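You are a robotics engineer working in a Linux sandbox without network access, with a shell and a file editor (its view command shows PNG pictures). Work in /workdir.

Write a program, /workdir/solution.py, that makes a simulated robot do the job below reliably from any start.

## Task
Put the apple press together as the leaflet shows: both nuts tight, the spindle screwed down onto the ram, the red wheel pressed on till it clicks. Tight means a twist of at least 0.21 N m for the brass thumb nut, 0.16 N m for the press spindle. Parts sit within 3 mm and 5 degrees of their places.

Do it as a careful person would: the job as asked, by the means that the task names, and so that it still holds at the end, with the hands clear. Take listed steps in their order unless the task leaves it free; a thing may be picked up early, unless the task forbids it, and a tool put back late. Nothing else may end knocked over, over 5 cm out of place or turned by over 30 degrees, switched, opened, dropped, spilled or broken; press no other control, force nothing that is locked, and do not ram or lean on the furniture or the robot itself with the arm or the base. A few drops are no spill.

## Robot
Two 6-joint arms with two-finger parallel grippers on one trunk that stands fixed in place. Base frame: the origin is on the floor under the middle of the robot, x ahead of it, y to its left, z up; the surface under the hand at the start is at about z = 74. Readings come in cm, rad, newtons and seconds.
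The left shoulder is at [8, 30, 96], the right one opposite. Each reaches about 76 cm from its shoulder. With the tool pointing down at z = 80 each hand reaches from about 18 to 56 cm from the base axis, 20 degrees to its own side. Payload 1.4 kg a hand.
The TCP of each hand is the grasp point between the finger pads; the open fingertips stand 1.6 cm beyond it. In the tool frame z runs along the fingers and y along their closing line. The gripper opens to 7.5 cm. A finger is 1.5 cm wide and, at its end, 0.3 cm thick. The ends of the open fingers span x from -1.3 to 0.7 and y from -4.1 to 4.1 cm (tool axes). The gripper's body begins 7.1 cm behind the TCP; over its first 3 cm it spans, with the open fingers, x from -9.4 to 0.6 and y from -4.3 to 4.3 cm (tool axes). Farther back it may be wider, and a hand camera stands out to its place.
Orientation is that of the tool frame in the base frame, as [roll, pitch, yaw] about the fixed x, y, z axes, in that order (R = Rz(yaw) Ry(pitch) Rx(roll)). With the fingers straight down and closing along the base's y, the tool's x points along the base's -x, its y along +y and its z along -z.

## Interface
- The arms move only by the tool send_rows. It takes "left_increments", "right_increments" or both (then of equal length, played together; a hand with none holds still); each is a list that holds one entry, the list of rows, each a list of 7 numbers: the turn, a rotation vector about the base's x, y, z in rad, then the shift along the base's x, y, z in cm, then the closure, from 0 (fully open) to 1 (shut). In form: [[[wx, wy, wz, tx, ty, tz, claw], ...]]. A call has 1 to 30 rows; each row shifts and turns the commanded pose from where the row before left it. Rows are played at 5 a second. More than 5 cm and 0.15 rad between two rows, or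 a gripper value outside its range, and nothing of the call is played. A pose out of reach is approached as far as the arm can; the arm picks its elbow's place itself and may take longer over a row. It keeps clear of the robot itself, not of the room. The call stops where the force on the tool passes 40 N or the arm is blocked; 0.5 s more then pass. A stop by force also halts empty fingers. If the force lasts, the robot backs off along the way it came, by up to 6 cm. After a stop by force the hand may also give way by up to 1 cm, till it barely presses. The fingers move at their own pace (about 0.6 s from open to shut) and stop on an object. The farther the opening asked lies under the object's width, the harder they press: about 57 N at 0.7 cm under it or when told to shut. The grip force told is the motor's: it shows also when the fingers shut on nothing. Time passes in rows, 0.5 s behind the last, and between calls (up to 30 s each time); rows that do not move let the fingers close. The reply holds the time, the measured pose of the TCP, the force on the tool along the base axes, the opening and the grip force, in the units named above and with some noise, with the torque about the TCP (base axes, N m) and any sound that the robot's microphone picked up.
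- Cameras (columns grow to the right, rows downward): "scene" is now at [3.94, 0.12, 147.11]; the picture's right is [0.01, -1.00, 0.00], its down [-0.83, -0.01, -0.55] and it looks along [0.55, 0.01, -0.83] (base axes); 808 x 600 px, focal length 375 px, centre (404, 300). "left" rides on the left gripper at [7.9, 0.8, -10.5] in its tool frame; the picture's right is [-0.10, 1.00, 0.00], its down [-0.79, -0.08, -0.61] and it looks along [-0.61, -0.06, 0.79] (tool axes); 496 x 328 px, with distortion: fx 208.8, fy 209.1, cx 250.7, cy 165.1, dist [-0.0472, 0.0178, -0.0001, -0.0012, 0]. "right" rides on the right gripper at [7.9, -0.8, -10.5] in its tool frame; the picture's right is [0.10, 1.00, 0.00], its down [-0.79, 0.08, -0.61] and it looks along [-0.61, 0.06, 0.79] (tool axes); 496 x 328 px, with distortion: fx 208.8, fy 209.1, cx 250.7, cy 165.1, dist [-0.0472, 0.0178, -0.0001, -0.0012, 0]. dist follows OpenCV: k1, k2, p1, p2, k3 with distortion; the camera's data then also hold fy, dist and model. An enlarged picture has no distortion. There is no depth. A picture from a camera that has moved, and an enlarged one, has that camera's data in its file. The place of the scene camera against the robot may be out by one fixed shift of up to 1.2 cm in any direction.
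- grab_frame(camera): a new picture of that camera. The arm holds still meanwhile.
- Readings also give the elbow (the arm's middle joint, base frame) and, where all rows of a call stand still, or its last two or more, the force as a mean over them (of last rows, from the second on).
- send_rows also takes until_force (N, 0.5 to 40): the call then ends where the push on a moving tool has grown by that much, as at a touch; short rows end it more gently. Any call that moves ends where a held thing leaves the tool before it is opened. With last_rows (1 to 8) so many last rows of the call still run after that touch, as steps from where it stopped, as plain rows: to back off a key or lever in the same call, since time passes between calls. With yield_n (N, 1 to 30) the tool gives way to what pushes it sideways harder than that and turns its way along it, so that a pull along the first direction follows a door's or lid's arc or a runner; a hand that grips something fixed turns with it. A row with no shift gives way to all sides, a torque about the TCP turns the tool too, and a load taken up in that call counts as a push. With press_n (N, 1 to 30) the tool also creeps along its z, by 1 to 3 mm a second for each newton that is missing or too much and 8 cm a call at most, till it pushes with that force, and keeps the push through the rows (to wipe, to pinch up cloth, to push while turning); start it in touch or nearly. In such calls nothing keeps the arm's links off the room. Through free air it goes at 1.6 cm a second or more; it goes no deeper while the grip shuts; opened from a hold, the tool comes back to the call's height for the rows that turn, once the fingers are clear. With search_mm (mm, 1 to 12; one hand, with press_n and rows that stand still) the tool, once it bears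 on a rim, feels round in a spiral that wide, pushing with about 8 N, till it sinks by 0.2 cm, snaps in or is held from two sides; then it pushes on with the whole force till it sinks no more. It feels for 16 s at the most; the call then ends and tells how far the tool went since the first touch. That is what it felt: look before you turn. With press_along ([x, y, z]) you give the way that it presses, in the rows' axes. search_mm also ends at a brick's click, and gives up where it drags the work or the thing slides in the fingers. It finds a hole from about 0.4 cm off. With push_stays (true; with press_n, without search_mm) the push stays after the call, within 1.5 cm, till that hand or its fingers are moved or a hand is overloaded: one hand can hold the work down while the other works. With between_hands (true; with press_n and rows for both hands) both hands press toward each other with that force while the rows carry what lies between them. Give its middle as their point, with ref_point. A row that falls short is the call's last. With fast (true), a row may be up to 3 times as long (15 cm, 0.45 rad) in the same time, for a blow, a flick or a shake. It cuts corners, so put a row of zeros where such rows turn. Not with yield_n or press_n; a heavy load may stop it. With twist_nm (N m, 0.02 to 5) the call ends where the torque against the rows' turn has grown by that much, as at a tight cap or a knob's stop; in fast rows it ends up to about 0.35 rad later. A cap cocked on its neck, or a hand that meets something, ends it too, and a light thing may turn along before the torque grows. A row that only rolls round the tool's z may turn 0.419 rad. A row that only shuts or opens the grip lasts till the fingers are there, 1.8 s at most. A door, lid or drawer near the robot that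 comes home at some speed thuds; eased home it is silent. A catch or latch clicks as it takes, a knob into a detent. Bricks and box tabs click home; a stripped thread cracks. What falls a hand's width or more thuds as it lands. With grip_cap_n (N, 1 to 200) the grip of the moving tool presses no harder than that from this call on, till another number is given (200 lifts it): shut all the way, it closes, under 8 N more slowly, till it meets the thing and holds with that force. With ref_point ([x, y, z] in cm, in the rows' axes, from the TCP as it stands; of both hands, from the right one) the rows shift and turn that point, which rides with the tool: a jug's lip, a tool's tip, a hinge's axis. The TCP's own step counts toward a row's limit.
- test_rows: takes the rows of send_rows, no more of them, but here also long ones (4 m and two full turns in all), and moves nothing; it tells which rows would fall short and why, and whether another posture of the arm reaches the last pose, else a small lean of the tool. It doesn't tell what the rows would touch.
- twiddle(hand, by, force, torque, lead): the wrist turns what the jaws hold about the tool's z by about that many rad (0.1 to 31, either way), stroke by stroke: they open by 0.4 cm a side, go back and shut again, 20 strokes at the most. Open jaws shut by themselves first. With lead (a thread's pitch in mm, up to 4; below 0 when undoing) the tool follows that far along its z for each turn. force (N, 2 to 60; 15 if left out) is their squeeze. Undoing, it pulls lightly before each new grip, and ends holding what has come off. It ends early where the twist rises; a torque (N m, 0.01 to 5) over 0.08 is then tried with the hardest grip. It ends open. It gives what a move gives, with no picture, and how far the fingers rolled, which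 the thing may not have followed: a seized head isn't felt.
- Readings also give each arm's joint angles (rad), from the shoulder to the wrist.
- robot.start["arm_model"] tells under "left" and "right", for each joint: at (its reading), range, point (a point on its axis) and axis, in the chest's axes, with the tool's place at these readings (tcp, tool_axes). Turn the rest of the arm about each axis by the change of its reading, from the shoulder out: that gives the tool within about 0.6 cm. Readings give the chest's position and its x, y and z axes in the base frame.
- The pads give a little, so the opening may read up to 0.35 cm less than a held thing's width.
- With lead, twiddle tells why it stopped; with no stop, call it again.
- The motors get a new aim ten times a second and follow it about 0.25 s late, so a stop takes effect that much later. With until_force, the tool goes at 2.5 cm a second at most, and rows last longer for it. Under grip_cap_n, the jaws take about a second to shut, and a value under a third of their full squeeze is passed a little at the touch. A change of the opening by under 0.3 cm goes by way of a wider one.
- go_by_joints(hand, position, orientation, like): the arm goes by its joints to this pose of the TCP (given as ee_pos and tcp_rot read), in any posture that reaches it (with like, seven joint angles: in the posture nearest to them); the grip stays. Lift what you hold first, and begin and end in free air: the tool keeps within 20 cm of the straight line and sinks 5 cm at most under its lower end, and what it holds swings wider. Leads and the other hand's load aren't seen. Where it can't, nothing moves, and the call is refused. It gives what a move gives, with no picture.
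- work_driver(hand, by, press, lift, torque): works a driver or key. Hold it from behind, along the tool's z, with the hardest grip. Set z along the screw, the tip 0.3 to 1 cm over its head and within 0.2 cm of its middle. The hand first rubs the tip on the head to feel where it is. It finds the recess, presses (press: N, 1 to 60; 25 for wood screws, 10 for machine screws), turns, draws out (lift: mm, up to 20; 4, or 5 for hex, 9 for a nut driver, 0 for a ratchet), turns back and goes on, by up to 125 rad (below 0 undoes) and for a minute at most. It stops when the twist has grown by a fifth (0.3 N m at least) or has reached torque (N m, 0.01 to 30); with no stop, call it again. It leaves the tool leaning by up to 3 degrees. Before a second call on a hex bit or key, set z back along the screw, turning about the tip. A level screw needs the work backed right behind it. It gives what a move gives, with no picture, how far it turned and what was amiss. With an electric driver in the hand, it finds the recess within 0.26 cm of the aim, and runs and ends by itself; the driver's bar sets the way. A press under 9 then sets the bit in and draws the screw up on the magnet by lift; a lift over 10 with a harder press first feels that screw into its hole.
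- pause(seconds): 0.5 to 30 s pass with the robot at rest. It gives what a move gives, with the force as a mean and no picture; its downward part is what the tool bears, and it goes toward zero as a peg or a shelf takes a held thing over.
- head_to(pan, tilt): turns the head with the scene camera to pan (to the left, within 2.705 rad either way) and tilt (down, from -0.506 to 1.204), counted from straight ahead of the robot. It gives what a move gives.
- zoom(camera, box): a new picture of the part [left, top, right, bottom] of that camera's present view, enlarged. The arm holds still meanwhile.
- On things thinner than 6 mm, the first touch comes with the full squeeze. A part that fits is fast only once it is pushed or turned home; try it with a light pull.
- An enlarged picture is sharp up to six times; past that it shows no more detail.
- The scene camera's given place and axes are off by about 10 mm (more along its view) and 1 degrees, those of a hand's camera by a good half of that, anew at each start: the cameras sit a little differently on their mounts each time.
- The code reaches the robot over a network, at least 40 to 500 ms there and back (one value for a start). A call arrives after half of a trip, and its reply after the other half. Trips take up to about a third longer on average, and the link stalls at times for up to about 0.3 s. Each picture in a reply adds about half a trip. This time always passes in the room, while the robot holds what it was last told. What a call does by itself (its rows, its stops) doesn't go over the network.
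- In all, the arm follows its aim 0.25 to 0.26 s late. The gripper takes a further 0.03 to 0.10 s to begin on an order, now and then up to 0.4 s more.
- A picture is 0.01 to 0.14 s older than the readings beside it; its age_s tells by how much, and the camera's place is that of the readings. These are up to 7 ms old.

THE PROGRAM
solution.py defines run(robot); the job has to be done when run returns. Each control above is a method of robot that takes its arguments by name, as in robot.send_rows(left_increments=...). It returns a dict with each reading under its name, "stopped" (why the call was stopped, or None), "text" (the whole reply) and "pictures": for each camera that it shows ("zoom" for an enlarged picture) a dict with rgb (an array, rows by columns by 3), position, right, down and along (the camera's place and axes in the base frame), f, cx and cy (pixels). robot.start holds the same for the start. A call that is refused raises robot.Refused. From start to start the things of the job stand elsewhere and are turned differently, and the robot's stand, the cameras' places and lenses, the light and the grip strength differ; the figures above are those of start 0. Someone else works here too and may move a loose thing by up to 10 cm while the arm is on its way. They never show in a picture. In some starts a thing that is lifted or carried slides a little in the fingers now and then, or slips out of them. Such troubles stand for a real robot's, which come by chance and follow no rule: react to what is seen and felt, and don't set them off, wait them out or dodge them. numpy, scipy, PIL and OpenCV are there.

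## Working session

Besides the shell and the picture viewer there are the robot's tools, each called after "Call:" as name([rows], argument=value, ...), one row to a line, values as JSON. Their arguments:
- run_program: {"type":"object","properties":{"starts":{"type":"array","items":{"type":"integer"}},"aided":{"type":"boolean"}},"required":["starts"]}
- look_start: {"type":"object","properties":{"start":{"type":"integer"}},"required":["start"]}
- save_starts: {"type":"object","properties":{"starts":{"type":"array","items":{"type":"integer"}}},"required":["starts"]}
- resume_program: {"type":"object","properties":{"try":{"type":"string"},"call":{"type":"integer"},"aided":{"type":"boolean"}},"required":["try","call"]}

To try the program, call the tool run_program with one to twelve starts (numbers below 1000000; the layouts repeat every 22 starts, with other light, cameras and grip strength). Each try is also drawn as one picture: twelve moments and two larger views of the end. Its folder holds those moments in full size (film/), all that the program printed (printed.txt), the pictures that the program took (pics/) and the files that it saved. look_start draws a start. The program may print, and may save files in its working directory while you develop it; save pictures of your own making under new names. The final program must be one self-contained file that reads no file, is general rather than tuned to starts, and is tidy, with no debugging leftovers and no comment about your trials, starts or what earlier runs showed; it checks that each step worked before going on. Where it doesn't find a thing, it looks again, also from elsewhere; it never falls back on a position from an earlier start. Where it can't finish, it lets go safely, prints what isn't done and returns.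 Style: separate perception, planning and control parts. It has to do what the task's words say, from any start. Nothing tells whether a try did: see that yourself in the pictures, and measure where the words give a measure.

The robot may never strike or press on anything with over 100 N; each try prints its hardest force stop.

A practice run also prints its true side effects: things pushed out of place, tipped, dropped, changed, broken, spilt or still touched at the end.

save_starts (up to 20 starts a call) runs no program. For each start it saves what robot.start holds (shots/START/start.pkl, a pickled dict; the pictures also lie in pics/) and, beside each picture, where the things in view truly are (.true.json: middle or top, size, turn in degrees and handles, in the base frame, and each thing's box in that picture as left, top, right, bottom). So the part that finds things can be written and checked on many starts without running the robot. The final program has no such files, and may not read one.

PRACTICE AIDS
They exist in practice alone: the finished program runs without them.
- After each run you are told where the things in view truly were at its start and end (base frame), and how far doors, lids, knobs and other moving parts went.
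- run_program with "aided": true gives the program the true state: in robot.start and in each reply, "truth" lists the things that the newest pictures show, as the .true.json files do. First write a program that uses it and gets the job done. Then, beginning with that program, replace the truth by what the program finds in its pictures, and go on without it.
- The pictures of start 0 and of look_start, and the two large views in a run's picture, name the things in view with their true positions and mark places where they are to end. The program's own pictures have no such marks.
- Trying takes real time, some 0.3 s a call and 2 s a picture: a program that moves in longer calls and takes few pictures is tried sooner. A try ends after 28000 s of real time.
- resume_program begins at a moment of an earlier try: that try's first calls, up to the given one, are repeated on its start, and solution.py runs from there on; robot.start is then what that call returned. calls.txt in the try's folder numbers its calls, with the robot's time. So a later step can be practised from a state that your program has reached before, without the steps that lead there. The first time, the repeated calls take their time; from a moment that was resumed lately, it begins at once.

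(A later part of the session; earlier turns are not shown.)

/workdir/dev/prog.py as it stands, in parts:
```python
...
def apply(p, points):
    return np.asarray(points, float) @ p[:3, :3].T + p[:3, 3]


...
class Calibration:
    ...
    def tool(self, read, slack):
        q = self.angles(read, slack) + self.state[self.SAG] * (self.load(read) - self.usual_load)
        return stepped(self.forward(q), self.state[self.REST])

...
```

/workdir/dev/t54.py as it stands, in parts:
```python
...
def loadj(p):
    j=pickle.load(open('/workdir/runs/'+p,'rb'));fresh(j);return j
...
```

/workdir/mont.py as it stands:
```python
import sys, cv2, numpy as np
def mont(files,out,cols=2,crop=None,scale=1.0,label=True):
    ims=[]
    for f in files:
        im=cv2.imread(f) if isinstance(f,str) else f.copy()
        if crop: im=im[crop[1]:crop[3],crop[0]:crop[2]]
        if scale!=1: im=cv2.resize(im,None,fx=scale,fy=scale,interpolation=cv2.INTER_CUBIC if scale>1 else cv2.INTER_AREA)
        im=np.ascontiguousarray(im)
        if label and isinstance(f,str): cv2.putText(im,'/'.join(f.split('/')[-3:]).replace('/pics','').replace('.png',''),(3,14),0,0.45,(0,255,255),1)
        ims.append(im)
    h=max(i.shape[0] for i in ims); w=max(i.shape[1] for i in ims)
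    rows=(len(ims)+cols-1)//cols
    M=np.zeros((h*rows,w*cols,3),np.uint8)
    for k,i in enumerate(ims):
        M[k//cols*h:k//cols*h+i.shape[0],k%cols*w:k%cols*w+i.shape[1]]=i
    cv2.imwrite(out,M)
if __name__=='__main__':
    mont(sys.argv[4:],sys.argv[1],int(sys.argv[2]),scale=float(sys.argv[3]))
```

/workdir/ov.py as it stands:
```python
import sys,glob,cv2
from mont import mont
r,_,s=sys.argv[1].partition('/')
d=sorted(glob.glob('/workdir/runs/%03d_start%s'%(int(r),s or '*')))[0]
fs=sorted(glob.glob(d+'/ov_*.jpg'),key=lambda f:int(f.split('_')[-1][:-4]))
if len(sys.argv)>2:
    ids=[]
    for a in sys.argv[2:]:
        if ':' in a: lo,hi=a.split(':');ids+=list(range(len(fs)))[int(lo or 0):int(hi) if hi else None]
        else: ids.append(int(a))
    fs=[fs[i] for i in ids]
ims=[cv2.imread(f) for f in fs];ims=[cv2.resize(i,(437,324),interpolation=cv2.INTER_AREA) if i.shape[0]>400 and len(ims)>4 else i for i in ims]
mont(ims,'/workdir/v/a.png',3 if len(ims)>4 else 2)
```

Call:
run_program(starts=[3,13,8,1])

```text
start 3: the program ran to its end; ended at 1957 s after 981 calls; force stops 0; side effects: none; picture: runs/047_start3/film.png
truly, at the start (base frame, cm): oak stave middle [34.3, 23.3, 79.6], turned -90.0 degrees; oak stave middle [34.3, 19.1, 79.6], turned -90.0 degrees; oak stave middle [34.3, 14.9, 79.6], turned -90.0 degrees; oak stave middle [34.3, 10.7, 79.6], turned -90.0 degrees; oak stave middle [39.5, 23.3, 79.6], turned -90.0 degrees; oak stave middle [39.5, 19.1, 79.6], turned -90.0 degrees; oak stave middle [39.5, 14.9, 79.6], turned -90.0 degrees; oak stave middle [39.5, 10.7, 79.6], turned -90.0 degrees; oak stave middle [44.7, 23.3, 79.6], turned -90.0 degrees; oak stave middle [44.7, 19.1, 79.6], turned -90.0 degrees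; oak stave middle [44.7, 14.9, 79.6], turned -90.0 degrees; oak stave middle [44.7, 10.7, 79.6], turned -90.0 degrees; black hoop middle [58.3, 19.4, 74.8], turned 109.0 degrees; flanged hoop middle [51.5, -32.4, 74.8], turned 170.0 degrees; pressing ram middle [35.8, -1.2, 78.9], turned -82.0 degrees; cross beam middle [34.7, -32.7, 75.6], turned -89.0 degrees
truly, at the end (base frame, cm): oak stave middle [49.2, -14.9, 83.0], turned 150.0 degrees; oak stave middle [49.2, -5.1, 83.0], turned -150.0 degrees; oak stave middle [54.8, -14.9, 83.0], turned -150.0 degrees; oak stave middle [56.9, -12.8, 83.0], turned -120.0 degrees; oak stave middle [47.1, -12.8, 83.0], turned -59.0 degrees; oak stave middle [47.1, -7.2, 83.0], turned -121.0 degrees; oak stave middle [52.0, -4.4, 83.0], turned 180.0 degrees; oak stave middle [56.9, -7.2, 83.0], turned -60.0 degrees; oak stave middle [46.4, -10.0, 83.0], turned -90.0 degrees; oak stave middle [52.0, -15.6, 83.0], turned -180.0 degrees; oak stave middle [57.6, -10.0, 83.0], turned -90.0 degrees; oak stave middle [54.8, -5.1, 83.0], turned -30.0 degrees; black hoop middle [52.1, -10.0, 80.8], turned -180.0 degrees; flanged hoop middle [52.0, -10.0, 87.5], turned -180.0 degrees; pressing ram middle [52.2, -9.9, 84.9], turned -118.0 degrees; cross beam middle [51.9, -10.0, 93.1], turned 90.0 degrees

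start 13: the program ran to its end; ended at 2825 s after 1591 calls; force stops 0; side effects: none; picture: runs/047_start13/film.png
truly, at the start (base frame, cm): oak stave middle [34.3, 33.3, 79.6], turned -90.0 degrees; oak stave middle [34.3, 29.1, 79.6], turned -90.0 degrees; oak stave middle [34.3, 24.9, 79.6], turned -90.0 degrees; oak stave middle [34.3, 20.7, 79.6], turned -90.0 degrees; oak stave middle [39.5, 33.3, 79.6], turned -90.0 degrees; oak stave middle [39.5, 29.1, 79.6], turned -90.0 degrees; oak stave middle [39.5, 24.9, 79.6], turned -90.0 degrees; oak stave middle [39.5, 20.7, 79.6], turned -90.0 degrees; oak stave middle [44.7, 33.3, 79.6], turned -90.0 degrees; oak stave middle [44.7, 29.1, 79.6], turned -90.0 degrees; oak stave middle [44.7, 24.9, 79.6], turned -90.0 degrees; oak stave middle [44.7, 20.7, 79.6], turned -90.0 degrees; black hoop middle [58.0, 26.5, 74.8], turned -4.0 degrees; flanged hoop middle [61.8, -23.1, 74.8], turned -82.0 degrees; pressing ram middle [42.3, -18.7, 78.9], turned 3.0 degrees; cross beam middle [31.6, -27.2, 75.6], turned -89.0 degrees
truly, at the end (base frame, cm): oak stave middle [52.5, 0.8, 80.5], turned -178.0 degrees; oak stave middle [49.3, 4.8, 83.0], turned -150.0 degrees; oak stave middle [52.0, -5.6, 83.0], turned 0.0 degrees; oak stave middle [57.7, 0.0, 83.0], turned -90.0 degrees; oak stave middle [54.9, -5.0, 83.0], turned -150.0 degrees; oak stave middle [57.0, -2.9, 83.0], turned -120.0 degrees; oak stave middle [56.9, 2.8, 83.0], turned -60.0 degrees; oak stave middle [54.8, 4.8, 83.0], turned -30.0 degrees; oak stave middle [47.2, -2.8, 83.0], turned 120.0 degrees; oak stave middle [49.2, -4.9, 83.0], turned -30.0 degrees; oak stave middle [47.3, 2.7, 83.0], turned -120.0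 degrees; oak stave middle [46.5, 0.0, 83.0], turned -90.0 degrees; black hoop middle [52.1, 0.0, 80.8], turned 0.0 degrees; flanged hoop middle [52.3, -0.2, 87.5], turned 0.0 degrees; pressing ram middle [52.2, -0.2, 85.9], turned -9.0 degrees; cross beam middle [31.6, -27.2, 75.6], turned -89.0 degrees

start 8: the program ran to its end; ended at 2102 s after 1304 calls; force stops 2, the hardest at 40 N; side effects: none; picture: runs/047_start8/film.png
truly, at the start (base frame, cm): oak stave middle [44.3, 28.3, 79.6], turned -90.0 degrees; oak stave middle [44.3, 24.1, 79.6], turned -90.0 degrees; oak stave middle [44.3, 19.9, 79.6], turned -90.0 degrees; oak stave middle [44.3, 15.7, 79.6], turned -90.0 degrees; oak stave middle [49.5, 28.3, 79.6], turned -90.0 degrees; oak stave middle [49.5, 24.1, 79.6], turned -90.0 degrees; oak stave middle [49.5, 19.9, 79.6], turned -90.0 degrees; oak stave middle [49.5, 15.7, 79.6], turned -90.0 degrees; oak stave middle [54.7, 28.3, 79.6], turned -90.0 degrees; oak stave middle [54.7, 24.1, 79.6], turned -90.0 degrees; oak stave middle [54.7, 19.9, 79.6], turned -90.0 degrees; oak stave middle [54.7, 15.7, 79.6], turned -90.0 degrees; black hoop middle [71.5, 26.6, 74.8], turned 161.0 degrees; flanged hoop middle [71.1, -28.7, 74.8], turned 107.0 degrees; pressing ram middle [55.3, -28.0, 78.9], turned -89.0 degrees; cross beam middle [44.8, -28.9, 75.6], turned -89.0 degrees
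truly, at the end (base frame, cm): oak stave middle [66.9, -7.8, 83.0], turned -120.0 degrees; oak stave middle [64.8, -9.9, 83.0], turned -150.0 degrees; oak stave middle [64.8, -0.1, 83.0], turned -30.0 degrees; oak stave middle [67.6, -5.0, 83.0], turned -90.0 degrees; oak stave middle [62.0, 0.5, 83.0], turned 0.0 degrees; oak stave middle [56.5, -5.0, 83.0], turned -90.0 degrees; oak stave middle [57.3, -7.8, 83.0], turned -60.0 degrees; oak stave middle [66.9, -2.2, 83.0], turned -60.0 degrees; oak stave middle [57.2, -2.2, 83.0], turned -120.0 degrees; oak stave middle [62.0, -10.6, 83.0], turned -180.0 degrees; oak stave middle [59.2, -9.8, 83.0], turned -30.0 degrees; oak stave middle [59.2, -0.2, 83.0], turned -150.0 degrees; black hoop middle [62.1, -5.0, 80.8], turned 180.0 degrees; flanged hoop middle [62.3, -4.9, 87.5], turned -180.0 degrees; pressing ram middle [62.2, -4.9, 84.9], turned -65.0 degrees; cross beam middle [62.0, -5.1, 93.1], turned -90.0 degrees

start 1: the program ran to its end; ended at 3247 s after 1444 calls; force stops 0; side effects: none; picture: runs/047_start1/film.png
truly, at the start (base frame, cm): oak stave middle [39.3, 38.3, 79.6], turned -90.0 degrees; oak stave middle [39.3, 34.1, 79.6], turned -90.0 degrees; oak stave middle [39.3, 29.9, 79.6], turned -90.0 degrees; oak stave middle [39.3, 25.7, 79.6], turned -90.0 degrees; oak stave middle [44.5, 38.3, 79.6], turned -90.0 degrees; oak stave middle [44.5, 34.1, 79.6], turned -90.0 degrees; oak stave middle [44.5, 29.9, 79.6], turned -90.0 degrees; oak stave middle [44.5, 25.7, 79.6], turned -90.0 degrees; oak stave middle [49.7, 38.3, 79.6], turned -90.0 degrees; oak stave middle [49.7, 34.1, 79.6], turned -90.0 degrees; oak stave middle [49.7, 29.9, 79.6], turned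 -90.0 degrees; oak stave middle [49.7, 25.7, 79.6], turned -90.0 degrees; black hoop middle [62.9, 32.0, 74.8], turned 66.0 degrees; flanged hoop middle [64.4, -19.7, 74.8], turned -91.0 degrees; pressing ram middle [41.8, 0.7, 78.9], turned 59.0 degrees; cross beam middle [39.3, -30.9, 75.6], turned -75.0 degrees
truly, at the end (base frame, cm): oak stave middle [59.8, 0.1, 83.0], turned -150.0 degrees; oak stave middle [52.2, 7.8, 83.0], turned -120.0 degrees; oak stave middle [54.2, 9.8, 83.0], turned -149.0 degrees; oak stave middle [57.0, 10.6, 83.0], turned 0.0 degrees; oak stave middle [59.8, 9.9, 83.0], turned 150.0 degrees; oak stave middle [61.9, 7.8, 83.0], turned 120.0 degrees; oak stave middle [61.8, 2.2, 83.0], turned -120.0 degrees; oak stave middle [62.7, 5.0, 83.0], turned -90.0 degrees; oak stave middle [51.5, 5.0, 83.0], turned 90.0 degrees; oak stave middle [52.2, 2.3, 83.0], turned 120.0 degrees; oak stave middle [54.2, 0.2, 83.0], turned 150.0 degrees; oak stave middle [57.0, -0.6, 83.0], turned 0.0 degrees; black hoop middle [57.2, 5.0, 80.8], turned 0.0 degrees; flanged hoop middle [57.3, 4.9, 87.5], turned 0.0 degrees; pressing ram middle [57.2, 4.9, 84.9], turned 71.0 degrees; cross beam middle [56.9, 4.9, 93.1], turned -90.0 degrees
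```

```bash
cd /workdir; cat > sm.sh <<'EOF'
#!/bin/bash
# summary of a run: steps compressed
for d in runs/$(printf %03d $1)_start${2:-*}; do echo "=== $d"; python3 - $d <<'PY'
import sys,re
L=open(sys.argv[1]+'/log.txt').read().splitlines();out=[];fx=0
for l in L:
    m=re.match(r' fix (\d+)',l)
    if m: fx=int(m.group(1))
    if l.startswith('== STEP'): p=l.split();out.append('%s %s t%s f%d'%(p[2],' '.join(p[3:-6]),p[-3],fx))
    elif l.startswith('PLAN') and out: p=l.split();i=p.index('w');out[-1]+=' | %s %s w%s %s %s'%(p[1],p[i-1][0],p[i+1],p[i+3],p[p.index('from')-1])+(' TABLE' if p[-1]=='table' else '')
    elif l.startswith('   before dip') and out: out[-1]+=' .'
    elif l.startswith('  stroke') and out: out[-1]+=' '+l.split()[3]
    elif l.startswith('!!') and out: out[-1]+=' !!f%d '%fx+l[12:].split(',)')[0]+l.split(',')[-1]
    elif l.startswith('   ##') and out: out[-1]+=' #'+l[5:70]
    elif l.startswith('  search') and out: out[-1]+=' S:'+re.sub(r'array|np.float32','',l[9:])[:60]
    elif l.startswith(('READY','END','Not done','The press','Traceback')) or 'Error' in l: out.append(l[:200])
keep=[o for o in out if not re.fullmatch(r'\d+ stave t\S+ f\d+ \| stave \S \S+ \S+ \S+ \.',o)]
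print('\n'.join(k[:420] for k in keep))
PY
done
EOF
chmod +x sm.sh; ./sm.sh 47
```

```text
=== runs/047_start1
READY True call 35 t 81 missing [] to clear []
1 stave t81 f7 | stave l w2.4 -60 -0.3/-0.1 . .
2 stave t180 f22 | stave l w2.4 -50 -0.2/-0.9 . .
6 stave t424 f68 | stave r w1.0 -70 -0.0/-0.2 . . . . . . . . . . !!f134 'the stave does not go into its place' 'enter']
7 stave t1041 f134 . | stave l w1.0 -40 -0.3/-0.2 .
13 stave t1494 f212 | stave l w1.0 -30 -0.2/-0.7 . .
14 black hoop t1566 f226 | black l w0.26 0 -0.5/-0.4 TABLE
15 black hoop t1617 f236 | black l w0.96 -45 -0.2/-0.2 .
16 flanged hoop t1690 f248 | flanged r w1.41 -30 -1.0/-0.9 TABLE
17 flanged hoop t1767 f258 | flanged l w0.96 -50 -0.3/-0.1 .
18 ram t1861 f270 | ram l w2.96 -40 -0.0/-0.1 .
19 beam t1930 f280 | beam r w2.96 -56 -0.2/-0.0 .
20 nut t2018 f292 | nut r w3.08 -40 -0.3/-0.2 .
21 nut t2073 f302 0.79 0.68 0.56 0.42 0.29 0.16 0.05 # stopped stopped in row 10 (right hand): the torque grew by the a 0.04
22 nut t2413 f318 | nut r w3.08 -49 -0.3/-0.2 TABLE
23 nut t2479 f328 | nut l w3.08 -31 -0.2/-0.1 .
24 nut t2541 f340 0.74 0.61 0.46 0.32 0.17 0.03 # stopped stopped in row 28 (left hand): the torque grew by the am -0.01
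25 spindle t2849 f354 | spindle r w3.18 -58 -0.0/-0.0 .
26 spindle t2920 f364 1.58 1.26 0.92 0.67 0.36 0.09 # stopped stopped in row 19 (left hand): the torque grew by the am 0.02
27 wheel t3169 f378 | wheel r w3.18 -52 -0.2/-0.5 . # ['heard: snap']
The press is assembled.
END call 1444 t 3242
=== runs/047_start13
READY True call 37 t 70 missing [] to clear []
6 stave t338 f60 | stave r w1.0 -60 -0.0/-0.2 . . . . . . . . . . !!f124 'the stave does not go into its place' 'enter']
7 stave t785 f124 . | stave l w1.0 -40 -0.2/-0.2 .
11 stave t1028 f178 | stave r w1.0 -70 -0.3/-0.2 . . .
14 black hoop t1394 f234 | black l w0.96 -35 -0.6/-0.7 .
15 flanged hoop t1446 f246 S:stave (([52.3,  5.7, 78.1]), 1, 1.5, np.False_) | stave r w1.0 -40 -0.4/-0.4 . . . . . . . . . . !!f286 'the stave does not go into its place' 'enter']
16 stave t1695 f286 . | stave r w1.0 -60 -0.0/-0.4 . . . . .
17 flanged hoop t2014 f330 | flanged r w1.41 -30 -0.9/-0.7 .
18 ram t2094 f342 | ram r w2.96 -37 -0.0/-0.1 . !!f352 'the ram does not sit right' '_carry_out']
19 ram t2171 f352 | ram l w2.96 -37 -0.0/-0.1 . !!f362 'the ram does not sit right' '_carry_out']
20 ram t2237 f362 | ram l w2.96 -49 -0.0/-0.1 . !!f370 'the ram does not sit right' '_carry_out']
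21 ram t2290 f370 | ram r w2.96 -49 -0.0/-0.1 . !!f378 'the ram does not sit right' '_carry_out']
22 ram t2351 f378 | ram r w2.96 -61 -0.1/-0.1 . !!f388 'the ram does not sit right' '_carry_out']
23 ram t2419 f388 | ram l w2.96 -61 -0.1/-0.1 . !!f396 'the ram does not sit right' '_carry_out']
24 ram t2474 f396 | ram l w2.96 -37 -0.2/-0.3 . !!f406 'the ram does not sit right' '_carry_out']
25 ram t2548 f406 | ram r w2.96 -37 -0.2/-0.3 . !!f416 'the ram does not sit right' '_carry_out']
26 ram t2625 f416 | ram r w2.96 -49 -0.2/-0.3 . !!f424 'the ram does not sit right' '_carry_out']
27 ram t2685 f424 | ram l w2.96 -49 -0.2/-0.3 . !!f434 'the ram does not sit right' '_carry_out']
28 ram t2754 f434 | ram l w2.96 -61 -0.2/-0.3 . !!f444 'the ram does not sit right' '_carry_out']
Not done: ram (not fitted), beam (not fitted), nut (not fitted), nut (not fitted), spindle (not fitted), wheel (not fitted)
END call 1591 t 2824
=== runs/047_start3
READY True call 37 t 79 missing [] to clear []
13 black hoop t730 f140 | black l w0.96 -40 -0.3/-0.2 .
14 flanged hoop t793 f152 | flanged r w0.96 -5 -0.4/-0.2 .
15 ram t856 f164 | ram r w2.96 -25 -0.0/-0.0 .
16 beam t913 f174 | beam r w3.6 -45 -0.4/-0.3 .
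17 nut t970 f184 | nut r w3.08 -19 -0.2/-0.1 .
18 nut t1024 f196 0.74 0.59 0.44 0.28 0.13 -0.01 # stopped stopped in row 11 (right hand): the torque grew by the a -0.02
19 nut t1298 f210 | nut r w3.08 -34 -0.2/-0.2 .
20 nut t1352 f222 0.80 0.70 0.57 0.44 0.33 0.19 # stopped stopped in row 17 (left hand): the torque grew by the am 0.07
21 spindle t1629 f236 | spindle r w3.18 -37 -0.0/-0.0 .
22 spindle t1676 f246 1.64 1.20 0.81 0.39 # stopped stopped in row 23 (right hand): the torque grew by the a 0.04
23 wheel t1874 f256 | wheel r w3.18 -54 -0.8/-0.1 . # ['heard: snap']
The press is assembled.
END call 981 t 1954
=== runs/047_start8
READY True call 43 t 70 missing [] to clear []
1 stave t70 f7 | stave l w2.4 -70 -0.2/-0.6 . .
2 stave t155 f20 | stave l w2.4 -70 -0.0/-0.9 . . .
9 stave t579 f108 | stave l w1.0 -50 -0.4/-0.4 . . !!f124 'the stave does not sit right' '_carry_out']
10 stave t642 f124 | stave l w1.0 -80 -0.2/-0.2 # stopped stopped in row 10 (left hand): the force on the tool pas !!f126 'the left arm was stopped: stopped in row 10 (left hand): the force on the tool passed its limit at 40 N (the readings are from after the stop); the commanded pose is now the measured one' '_travel']
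11 stave t676 f126 | stave r w1.0 -80 -0.2/-0.3 . . . . . . . . . . !!f174 'the stave does not go into its place' 'enter']
12 stave t930 f174 . | stave r w1.0 -60 -0.1/-0.3 .
15 stave t1122 f218 | stave l w2.4 -10 -0.0/-0.0 TABLE .
17 black hoop t1213 f236 | black l w0.96 -45 -0.3/-0.2 .
18 flanged hoop t1258 f248 | flanged r w1.41 -40 -1.0/-1.0 TABLE
19 flanged hoop t1302 f258 | flanged r w0.96 -45 -0.2/-0.1 .
20 ram t1365 f270 | ram r w2.96 -46 -0.0/-0.1 .
21 beam t1409 f278 | beam r w2.96 -48 -0.0/-0.1 .
22 nut t1464 f290 | nut r w3.08 -40 -0.2/-0.1 . .
23 nut t1518 f306 0.78 !!f310 'the nut is not seen on its thread' '_height']
24 nut t1590 f310 0.64 !!f314 'the nut is not seen on its thread' '_height']
25 nut t1658 f314 0.48 !!f318 'the nut is not seen on its thread' '_height']
26 nut t1720 f318 0.36 !!f322 'the nut is not seen on its thread' '_height']
27 nut t1795 f322 0.19 !!f326 'the nut is not seen on its thread' '_height']
28 nut t1876 f326 0.07 !!f328 'the fingers did not close on the nut' '_grip']
29 nut t1922 f328 # stopped stopped in row 5 (right hand): the force on the tool pas !!f328 'the right arm was stopped: stopped in row 5 (right hand): the force on the tool passed its limit at 40 N (the readings are from after the stop); the commanded pose is now the measured one' 'check']
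30 nut t1928 f328 0.03 # stopped stopped in row 17 (right hand): the torque grew by the a !!f332 'the nut is not seen on its thread' '_height']
31 nut t1960 f332 0.01 # stopped stopped in row 8 (right hand): the torque grew by the am !!f336 'the nut is not seen on its thread' '_height']
32 nut t1997 f336 0.00 # stopped stopped in row 3 (right hand): the torque grew by the am 0.02
33 nut t2057 f340 | nut r w3.08 -16 -0.2/-0.2 TABLE
Not done: nut (not fitted), spindle (not fitted), wheel (not fitted)
END call 1304 t 2101
```

```bash
cd /workdir; awk '/== STEP 6 /,/== STEP 8 /' runs/047_start1/log.txt | cut -c1-210 | grep -v '^   reach' | head -n 75; python3 ov.py 47/1 72:84
```

```text
== STEP 6 stave call 201 t 424 real 07:47:32
PLAN stave right w 1.0 lean -70 pinch [0.  0.  8.2] early 0 -0.0/-0.2 from [40.4 26.1 74.6] to [58.2 11.  78. ] seat
 fix 70 r ok rack 0.87/272 stave 0.88/155 | hand turn [ 0.1  0.1 -0. ] shift [-0.11 -0.1  -0.08] | turn [ 0.  -0.   0.9] shift [ 0.01 -0.    0.  ] 0.1s
   closed 0.91 1.0
 fix 72 r ok press 0.95/75 stave 0.90/62 | hand turn [-0.  0.  0.] shift [-0.16  0.04 -0.04] | turn [-0.1  2.2 -0.2] shift [ 0.12 -0.05 -0.61] 0.2s
   room [0.36 0.37] [0.73 0.53]
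 fix 74 r ok press 0.99/118 stave 0.87/60 | hand turn [ 0.  -0.1  0.2] shift [ 0.18  0.03 -0.07] | turn [-0.1  0.8 -0.1] shift [ 0.09 -0.06 -0.15] 0.3s
   room [0.37 0.38] [0.68 0.5 ]
 fix 76 r ok press 0.93/133 stave 0.84/58 | hand turn [-0.  -0.1 -0.1] shift [ 0.02  0.07 -0.02] | turn [-0.1  0.5 -0.1] shift [ 0.06 -0.06 -0.09] 0.2s
 fix 78 r ok press 0.96/132 stave 0.76/52 | hand turn [-0.  -0.1  0.1] shift [-0.14  0.25 -0.03] | turn [-0.1  0.3 -0.2] shift [ 0.03 -0.07 -0.06] 0.2s
   before dip [ 0.16 -0.21] [ 2.19  1.9  -0.35] h 1.90
   after dip [ 0.12 -0.38  0.22] [ 3.2   0.96 -0.46]
 fix 80 r ok press 0.91/145 stave 0.83/57 | hand turn [ 0.  -0.1 -0.1] shift [ 0.02  0.   -0.01] | turn [-0.1  0.1 -0.3] shift [ 0.01 -0.07 -0.02] 0.3s
 fix 82 r ok press 0.93/189 stave 0.86/59 | hand turn [ 0. -0.  0.] shift [-0.    0.05 -0.01] | turn [-0.1  0.2 -0.4] shift [ 0.03 -0.09 -0.06] 0.3s
   before dip [ 0.09 -0.14] [ 1.94  2.14 -0.12] h 1.91
   after dip [ 0.06 -0.39  0.19] [ 3.    1.19 -0.3 ]
 fix 84 r ok press 0.96/138 stave 0.54/37 | hand turn [-0.1 -0.  -0. ] shift [ 0.01 -0.01 -0.03] | turn [-0.1 -0.  -0.3] shift [ 0.01 -0.07 -0.  ] 0.2s
 fix 86 r ok press 0.97/139 stave 0.58/40 | hand turn [ 0. -0. -0.] shift [-0.01  0.08  0.02] | turn [-0.1 -0.  -0.3] shift [-0.   -0.07  0.  ] 0.2s
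   before dip [-0.09 -0.19] [ 0.65  1.35 -0.23] h 1.77
   after dip [-0.14 -0.61  0.21] [ 1.15  0.48 -0.78]
 fix 88 r ok press 0.99/136 stave 0.54/37 | hand turn [-0.  -0.  -0.1] shift [ 0.03  0.   -0.02] | turn [-0.1 -0.1 -0.3] shift [-0.   -0.07  0.01] 0.2s
 fix 90 r ok press 0.99/131 stave 0.52/36 | hand turn [-0.  -0.  -0.1] shift [-0.02  0.01 -0.  ] | turn [-0.1  0.  -0.2] shift [-0.   -0.06  0.01] 0.2s
 fix 92 r ok press 0.97/133 stave 0.54/37 | hand turn [ 0.  -0.  -0.1] shift [ 0.01  0.04 -0.02] | turn [-0.1  0.  -0.1] shift [-0.   -0.05 -0.01] 0.2s
 fix 94 r ok press 0.99/135 stave 0.51/35 | hand turn [ 0. -0.  0.] shift [-0.01  0.05 -0.  ] | turn [-0.1 -0.  -0.2] shift [ 0.   -0.06 -0.01] 0.2s
   before dip [-0.02 -0.23] [ 0.93  1.56 -0.25] h 1.88
   after dip [-0.09 -0.64  0.26] [ 1.33  0.57 -0.57]
 fix 96 r ok press 0.87/174 stave 0.86/59 | hand turn [-0.1 -0.   0.2] shift [ 0.   -0.05 -0.05] | turn [-0.1 -0.2 -0.2] shift [-0.01 -0.06  0.04] 0.2s
 fix 98 r ok press 0.91/198 stave 0.88/61 | hand turn [-0.  -0.  -0.1] shift [0.02 0.05 0.02] | turn [-0.1  0.2 -0.3] shift [ 0.02 -0.08 -0.05] 0.3s
   before dip [ 0.08 -0.05] [ 0.88  1.   -0.22] h 1.14
   after dip [ 0.15 -0.01  0.44] [ 1.91  0.01 -0.26]
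 fix 100 r ok press 0.93/152 stave 0.52/36 | hand turn [-0.1 -0.  -0.1] shift [ 0.01 -0.03 -0.02] | turn [-0.1  0.  -0.2] shift [ 0.01 -0.07 -0.  ] 0.2s
 fix 102 r ok press 0.94/177 stave 0.77/53 | hand turn [-0.  -0.   0.2] shift [-0.02  0.03 -0.02] | turn [-0.1  0.2 -0.3] shift [ 0.02 -0.08 -0.05] 0.2s
   before dip [ 0.01 -0.09] [ 0.95  1.6  -0.03] h 1.88
   after dip [-0.04 -0.49  0.28] [ 1.35  0.56 -0.45]
 fix 104 r ok press 0.94/164 stave 0.82/56 | hand turn [-0.  -0.  -0.1] shift [-0.01  0.05  0.03] | turn [-0.1  0.2 -0.3] shift [ 0.03 -0.09 -0.06] 0.3s
 fix 106 r ok press 0.95/166 stave 0.52/36 | hand turn [ 0.1 -0.  -0.1] shift [-0.04  0.01  0.03] | turn [-0.1 -0.  -0.2] shift [-0.01 -0.07  0.01] 0.2s
 fix 108 r ok press 0.95/185 stave 0.54/38 | hand turn [ 0. -0. -0.] shift [-0.   -0.01  0.03] | turn [-0.1 -0.1 -0.3] shift [ 0.   -0.07  0.  ] 0.3s
 fix 110 r ok press 0.94/197 stave 0.57/39 | hand turn [ 0. -0. -0.] shift [ 0.02  0.05 -0.02] | turn [-0.1 -0.  -0.2] shift [-0.   -0.07 -0.  ] 0.3s
   before dip [-0.01 -0.23] [ 1.25  1.92 -0.18] h 2.05
   after dip [-0.09 -0.76  0.27] [ 1.51  0.84 -0.6 ]
 fix 112 r ok press 0.98/128 stave 0.51/35 | hand turn [-0.  -0.  -0.1] shift [ 0.02 -0.09  0.01] | turn [-0.1 -0.1 -0.2] shift [-0.   -0.07  0.02] 0.3s
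 fix 114 r ok press 1.00/133 stave 0.51/35 | hand turn [-0.  -0.  -0.1] shift [ 0.02  0.05 -0.03] | turn [-0.1 -0.1 -0.3] shift [ 0.   -0.07  0.01] 0.2s
 fix 116 r ok press 0.99/130 stave 0.55/38 | hand turn [-0. -0. -0.] shift [-0.04  0.05 -0.  ] | turn [-0.1 -0.1 -0.2] shift [-0.01 -0.07  0.01] 0.2s
 fix 118 r ok press 0.99/124 stave 0.55/38 | hand turn [-0. -0. -0.] shift [ 0.02  0.02 -0.03] | turn [-0.1 -0.  -0.3] shift [-0.   -0.07  0.01] 0.2s
   before dip [-0.01 -0.15] [ 0.69  0.81 -0.06] h 1.95
   after dip [-0.11 -0.61  0.28] [ 0.92 -0.17 -0.35]
 fix 120 r ok press 0.98/129 stave 0.54/38 | hand turn [-0.  -0.  -0.1] shift [ 0.01 -0.04 -0.  ] | turn [-0.1 -0.  -0.3] shift [-0.   -0.07 -0.  ] 0.3s
 fix 122 r ok press 0.99/130 stave 0.54/37 | hand turn [ 0.1 -0.   0. ] shift [0.04 0.02 0.01] | turn [-0.1 -0.1 -0.3] shift [-0.   -0.07  0.01] 0.2s
   before dip [-0.01 -0.19] [-0.07  0.02 -0.31] h 1.27
   after dip [-0.03 -0.52  0.24] [ 0.09 -0.89 -0.48]
 fix 124 r ok press 1.00/133 stave 0.57/39 | hand turn [ 0.  -0.  -0.1] shift [-0.04  0.02  0.03] | turn [-0.1 -0.  -0.3] shift [ 0.   -0.07  0.  ] 0.3s
 fix 126 r ok press 1.00/131 stave 0.55/38 | hand turn [ 0. -0. -0.] shift [-0.    0.05 -0.03] | turn [-0.1 -0.  -0.2] shift [-0.   -0.07  0.  ] 0.3s
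 fix 128 r BAD press 0.98/137 stave 0.50/35 | hand turn [0. 0. 0.] shift [0. 0. 0.] | turn [0. 0. 0.] shift [0. 0. 0.] 0.3s
 fix 130 r ok press 0.98/137 stave 0.51/37 | hand turn [ 0.1 -0.  -0.1] shift [-0.01 -0.02  0.03] | turn [-0.4  1.  -0.2] shift [-0.76 -0.06 -0.29] 0.3s
 fix 132 r BAD press 1.00/126 stave 0.49/34 | hand turn [0. 0. 0.] shift [0. 0. 0.] | turn [0. 0. 0.] shift [0. 0. 0.] 0.2s
 fix 134 r ok press 1.00/126 stave 0.61/40 | hand turn [-0.  -0.1  0.1] shift [0.05 0.01 0.02] | turn [-0.6 -0.4 -0.2] shift [ 0.74 -0.05  0.25] 0.3s
   before dip [-0.   -0.23] [ 0.46  0.99 -0.27] h 2.23
   after dip [-0.1  -0.83  0.21] [ 0.61 -0.12 -0.43]
!! SETBACK ('the stave does not go into its place',) ['co', '_carry_out', 'place', 'enter']
Setback: the stave does not go into its place
== STEP 7 stave call 451 t 1041 real 07:56:25
 fix 136 r ok rack 0.87/219 stave 0.91/184 | hand turn [-0.3 -0.   0.4] shift [-0.27  0.11 -0.09] | turn [-0.6 -4.4  0.1] shift [-0.51  0.01  0.98] 0.2s
 fix 138 r ok rack 0.86/225 stave 0.86/173 | hand turn [-0.4 -0.1 -0.2] shift [ 0.23 -0.08 -0.09] | turn [-0.6  0.   0.2] shift [ 0.01  0.04 -0.02] 0.2s
 fix 140 r ok rack 0.88/232 stave 0.90/184 | hand turn [-0.1 -0.  -0.1] shift [ 0.04 -0.03 -0.01] | turn [-0.6 -0.1  0.2] shift [-0.01  0.04  0.03] 0.2s
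   before dip [-0.01 -0.05] [-0.14 -0.73 -0.1 ] h 1.47
   after dip [0.07 0.11 1.1 ] [ 1.38 -2.06  0.02]
   lowered [ 0.01 -0.1   0.01] [ 0.   -0.03 -0.03]
 fix 142 r ok rack 0.88/294 stave 0.88/130 | hand turn [-0.2 -0.1  0.2] shift [-0.03 -0.01 -0.  ] | turn [-0.   0.1  0.6] shift [ 0.08 -0.03  0.06] 0.2s
   INSPECT stave [-0.05  0.12  0.61] [ 0.08 -0.03  0.06]
 panorama 144
PLAN stave left w 1.0 lean -40 pinch [0.  0.  8.2] early 0 -0.3/-0.2 from [45.7 26.  74.6] to [58.2 11.  78. ] seat
 fix 144 l ok rack 1.00/377 stave 0.96/209 | hand turn [-0.1  0.   0.1] shift [-0.01 -0.05  0.01] | turn [ 0.  -0.  -0.5] shift [ 0.04  0.01 -0.  ] 0.2s
   closed 0.91 1.0
 fix 146 l ok press 0.89/700 stave 0.94/188 | hand turn [-0. -0.  0.] shift [ 0.08 -0.04  0.06] | turn [-0.  1. -0.] shift [ 0.01  0.01 -0.12] 0.3s
   room [0.5  0.53] [0.95 0.65]
```

View /workdir/v/a.png

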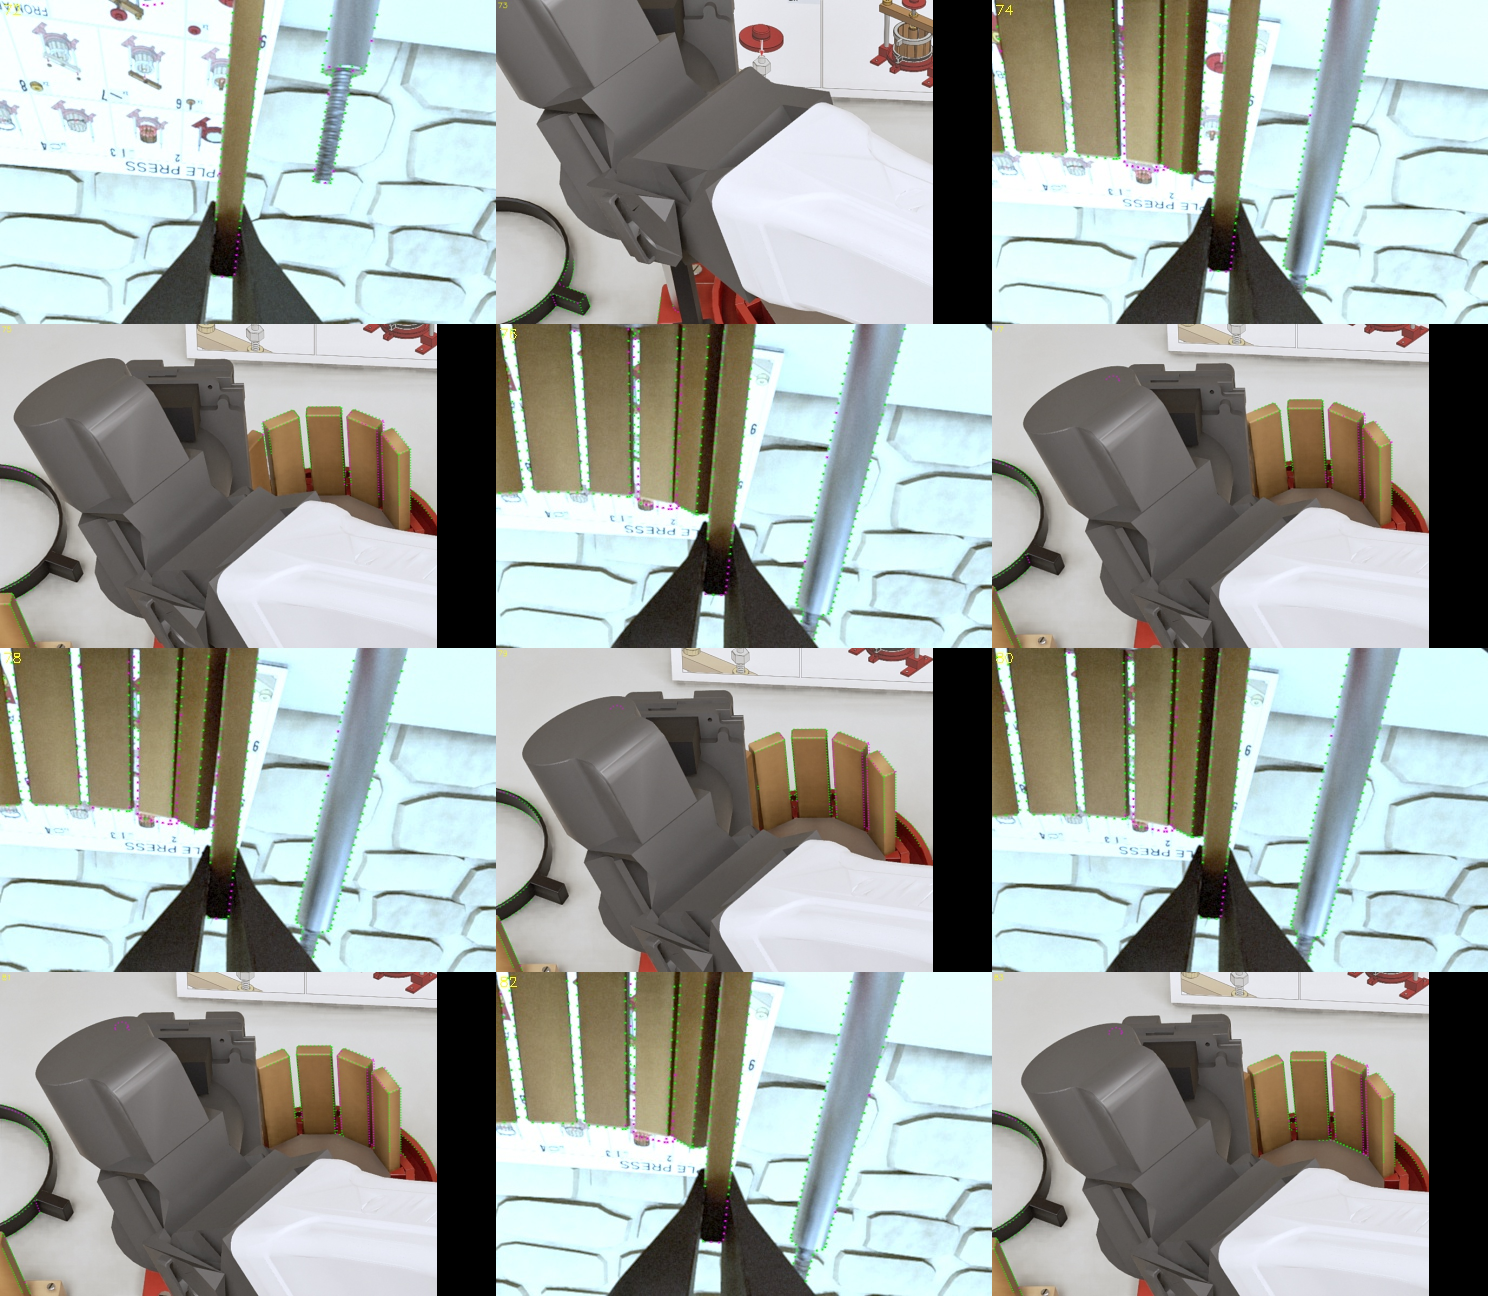

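```bash
cd /workdir; python3 - <<'EOF'
import re,glob,collections
R=collections.defaultdict(list)
for d in sorted(glob.glob('runs/047_*')):
    cur=None
    for l in open(d+'/log.txt'):
        if l.startswith('== STEP'): cur=None
        if l.startswith('PLAN stave') and 'seat' in l:
            p=l.split();cur=[0];pin=l[l.index('pinch')+6:l.index('early')];R[(int(p[6]),p[4],pin)].append((d[9:]+p[2][0],cur))
        if l.startswith('   before dip') and cur: cur[0]+=1
for k in sorted(R): print(k,' '.join('%s:%d'%(a[5:],c[0]) for a,c in R[k]))
EOF
cd dev; python3 - <<'EOF'
from t54 import *
j=loadj('047_start1/s06.pkl');arm=j.rig.right
for g in GRASPS['stave']:
    p=apply(g.tool,PINCH)
    if g.lean<=-30 and abs(p[1])<.1 and abs(p[0])<.1 and g.width==1:
        c=apply(inv(g.tool@arm.camera.local),np.array([[0,0,0],[0,0,-.8],[0,0,2.]]))
        print(g.lean,p[2].round(2),(c[:,1]/c[:,2]*arm.camera.f+arm.camera.centre[1]).round(0),c[0,2].round(1))
EOF
```

```text
(-80, '1.0', '[0.  0.  6.8] ') 8r:10
(-80, '1.0', '[0.  0.  8.2] ') 8l:0
(-80, '1.0', '[0.  0.  8.9] ') 1r:1
(-80, '2.4', '[0.  0.  9.8] ') 8r:1 8r:1
(-70, '1.0', '[ 0.  -0.6  9.4] ') 8r:1
(-70, '1.0', '[0.  0.  8.2] ') 1r:10 13r:1
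(-70, '1.0', '[0.  0.  8.9] ') 13r:3
(-70, '2.4', '[0.  0.  8.2] ') 8l:2 8r:1
(-70, '2.4', '[0.  0.  8.9] ') 8r:1
(-70, '2.4', '[0.  0.  9.8] ') 8l:3
(-60, '1.0', '[ 0.  -0.6  9.4] ') 13r:5 8l:1
(-60, '1.0', '[0.  0.  8.2] ') 13r:10 3r:1
(-60, '1.0', '[0.  0.  8.9] ') 8r:1 8r:1
(-60, '2.4', '[0.  0.  8.2] ') 1l:2 13r:1
(-50, '1.0', '[0.  0.  6.8] ') 8l:2
(-50, '1.0', '[0.  0.  8.2] ') 3l:1 3l:1
(-50, '1.0', '[0.  0.  8.9] ') 1l:1
(-50, '1.0', '[0.  0.  9.4] ') 3r:1
(-50, '2.4', '[0.  0.  8.9] ') 13l:1
(-50, '2.4', '[0.  0.  9.4] ') 1l:1 3r:1
(-50, '2.4', '[0.  0.  9.8] ') 1l:2
(-40, '1.0', '[ 0.  -0.6  8.2] ') 13l:1
(-40, '1.0', '[ 0.  -0.6  8.9] ') 1l:1 1l:1 3r:1
(-40, '1.0', '[0.  0.  8.2] ') 1l:1 1l:1 13l:1 3r:1
(-40, '1.0', '[0.  0.  8.9] ') 8r:1
(-40, '1.0', '[0.  0.  9.4] ') 1l:1 13l:1 13r:10 3r:1
(-40, '2.4', '[0.  0.  8.2] ') 3r:1
(-40, '2.4', '[0.  0.  9.4] ') 8l:1
(-40, '2.4', '[0.  0.  9.8] ') 13l:1
(-30, '1.0', '[ 0.  -0.6  8.2] ') 13l:1
(-30, '1.0', '[ 0.  -0.6  9.4] ') 1l:1 13l:1
(-30, '1.0', '[0.  0.  8.2] ') 3r:1
(-30, '1.0', '[0.  0.  8.9] ') 1l:2 13l:1
(-30, '1.0', '[0.  0.  9.4] ') 3r:1
(-20, '1.0', '[0.  0.  8.2] ') 3r:1
(30, '1.0', '[0.  0.  8.2] ') 13l:1
-80 9.75 [ -75. -105.  -10.] 8.2
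-70 9.75 [-51. -73.   0.] 9.8
-60 9.75 [-27. -43.  13.] 11.5
-50 9.75 [ -3. -16.  27.] 13.1
-40 9.75 [19.  9. 43.] 14.8
-30 9.75 [39. 32. 58.] 16.5
-80 9.4 [-62. -91.  -0.] 8.4
-70 9.4 [-41. -63.   8.] 9.9
-60 9.4 [-20. -36.  20.] 11.5
-50 9.4 [  2. -10.  33.] 13.1
-40 9.4 [23. 13. 47.] 14.8
-30 9.4 [42. 35. 61.] 16.3
-80 8.9 [-46. -73.  13.] 8.6
-70 8.9 [-28. -49.  20.] 10.1
-60 8.9 [-10. -26.  29.] 11.6
-50 8.9 [10. -3. 41.] 13.1
-40 8.9 [29. 19. 53.] 14.7
-30 8.9 [47. 40. 66.] 16.1
-80 8.2 [-24. -49.  31.] 9.0
-70 8.2 [-11. -31.  35.] 10.3
-60 8.2 [  4. -12.  42.] 11.7
-50 8.2 [20.  8. 52.] 13.1
-40 8.2 [37. 27. 62.] 14.5
-30 8.2 [53. 46. 73.] 15.9
-80 6.8 [16. -6. 64.] 9.6
-70 6.8 [22.  4. 65.] 10.7
-60 6.8 [31. 16. 68.] 11.9
-50 6.8 [42. 30. 74.] 13.0
-40 6.8 [54. 44. 81.] 14.2
-30 6.8 [67. 59. 89.] 15.4
```

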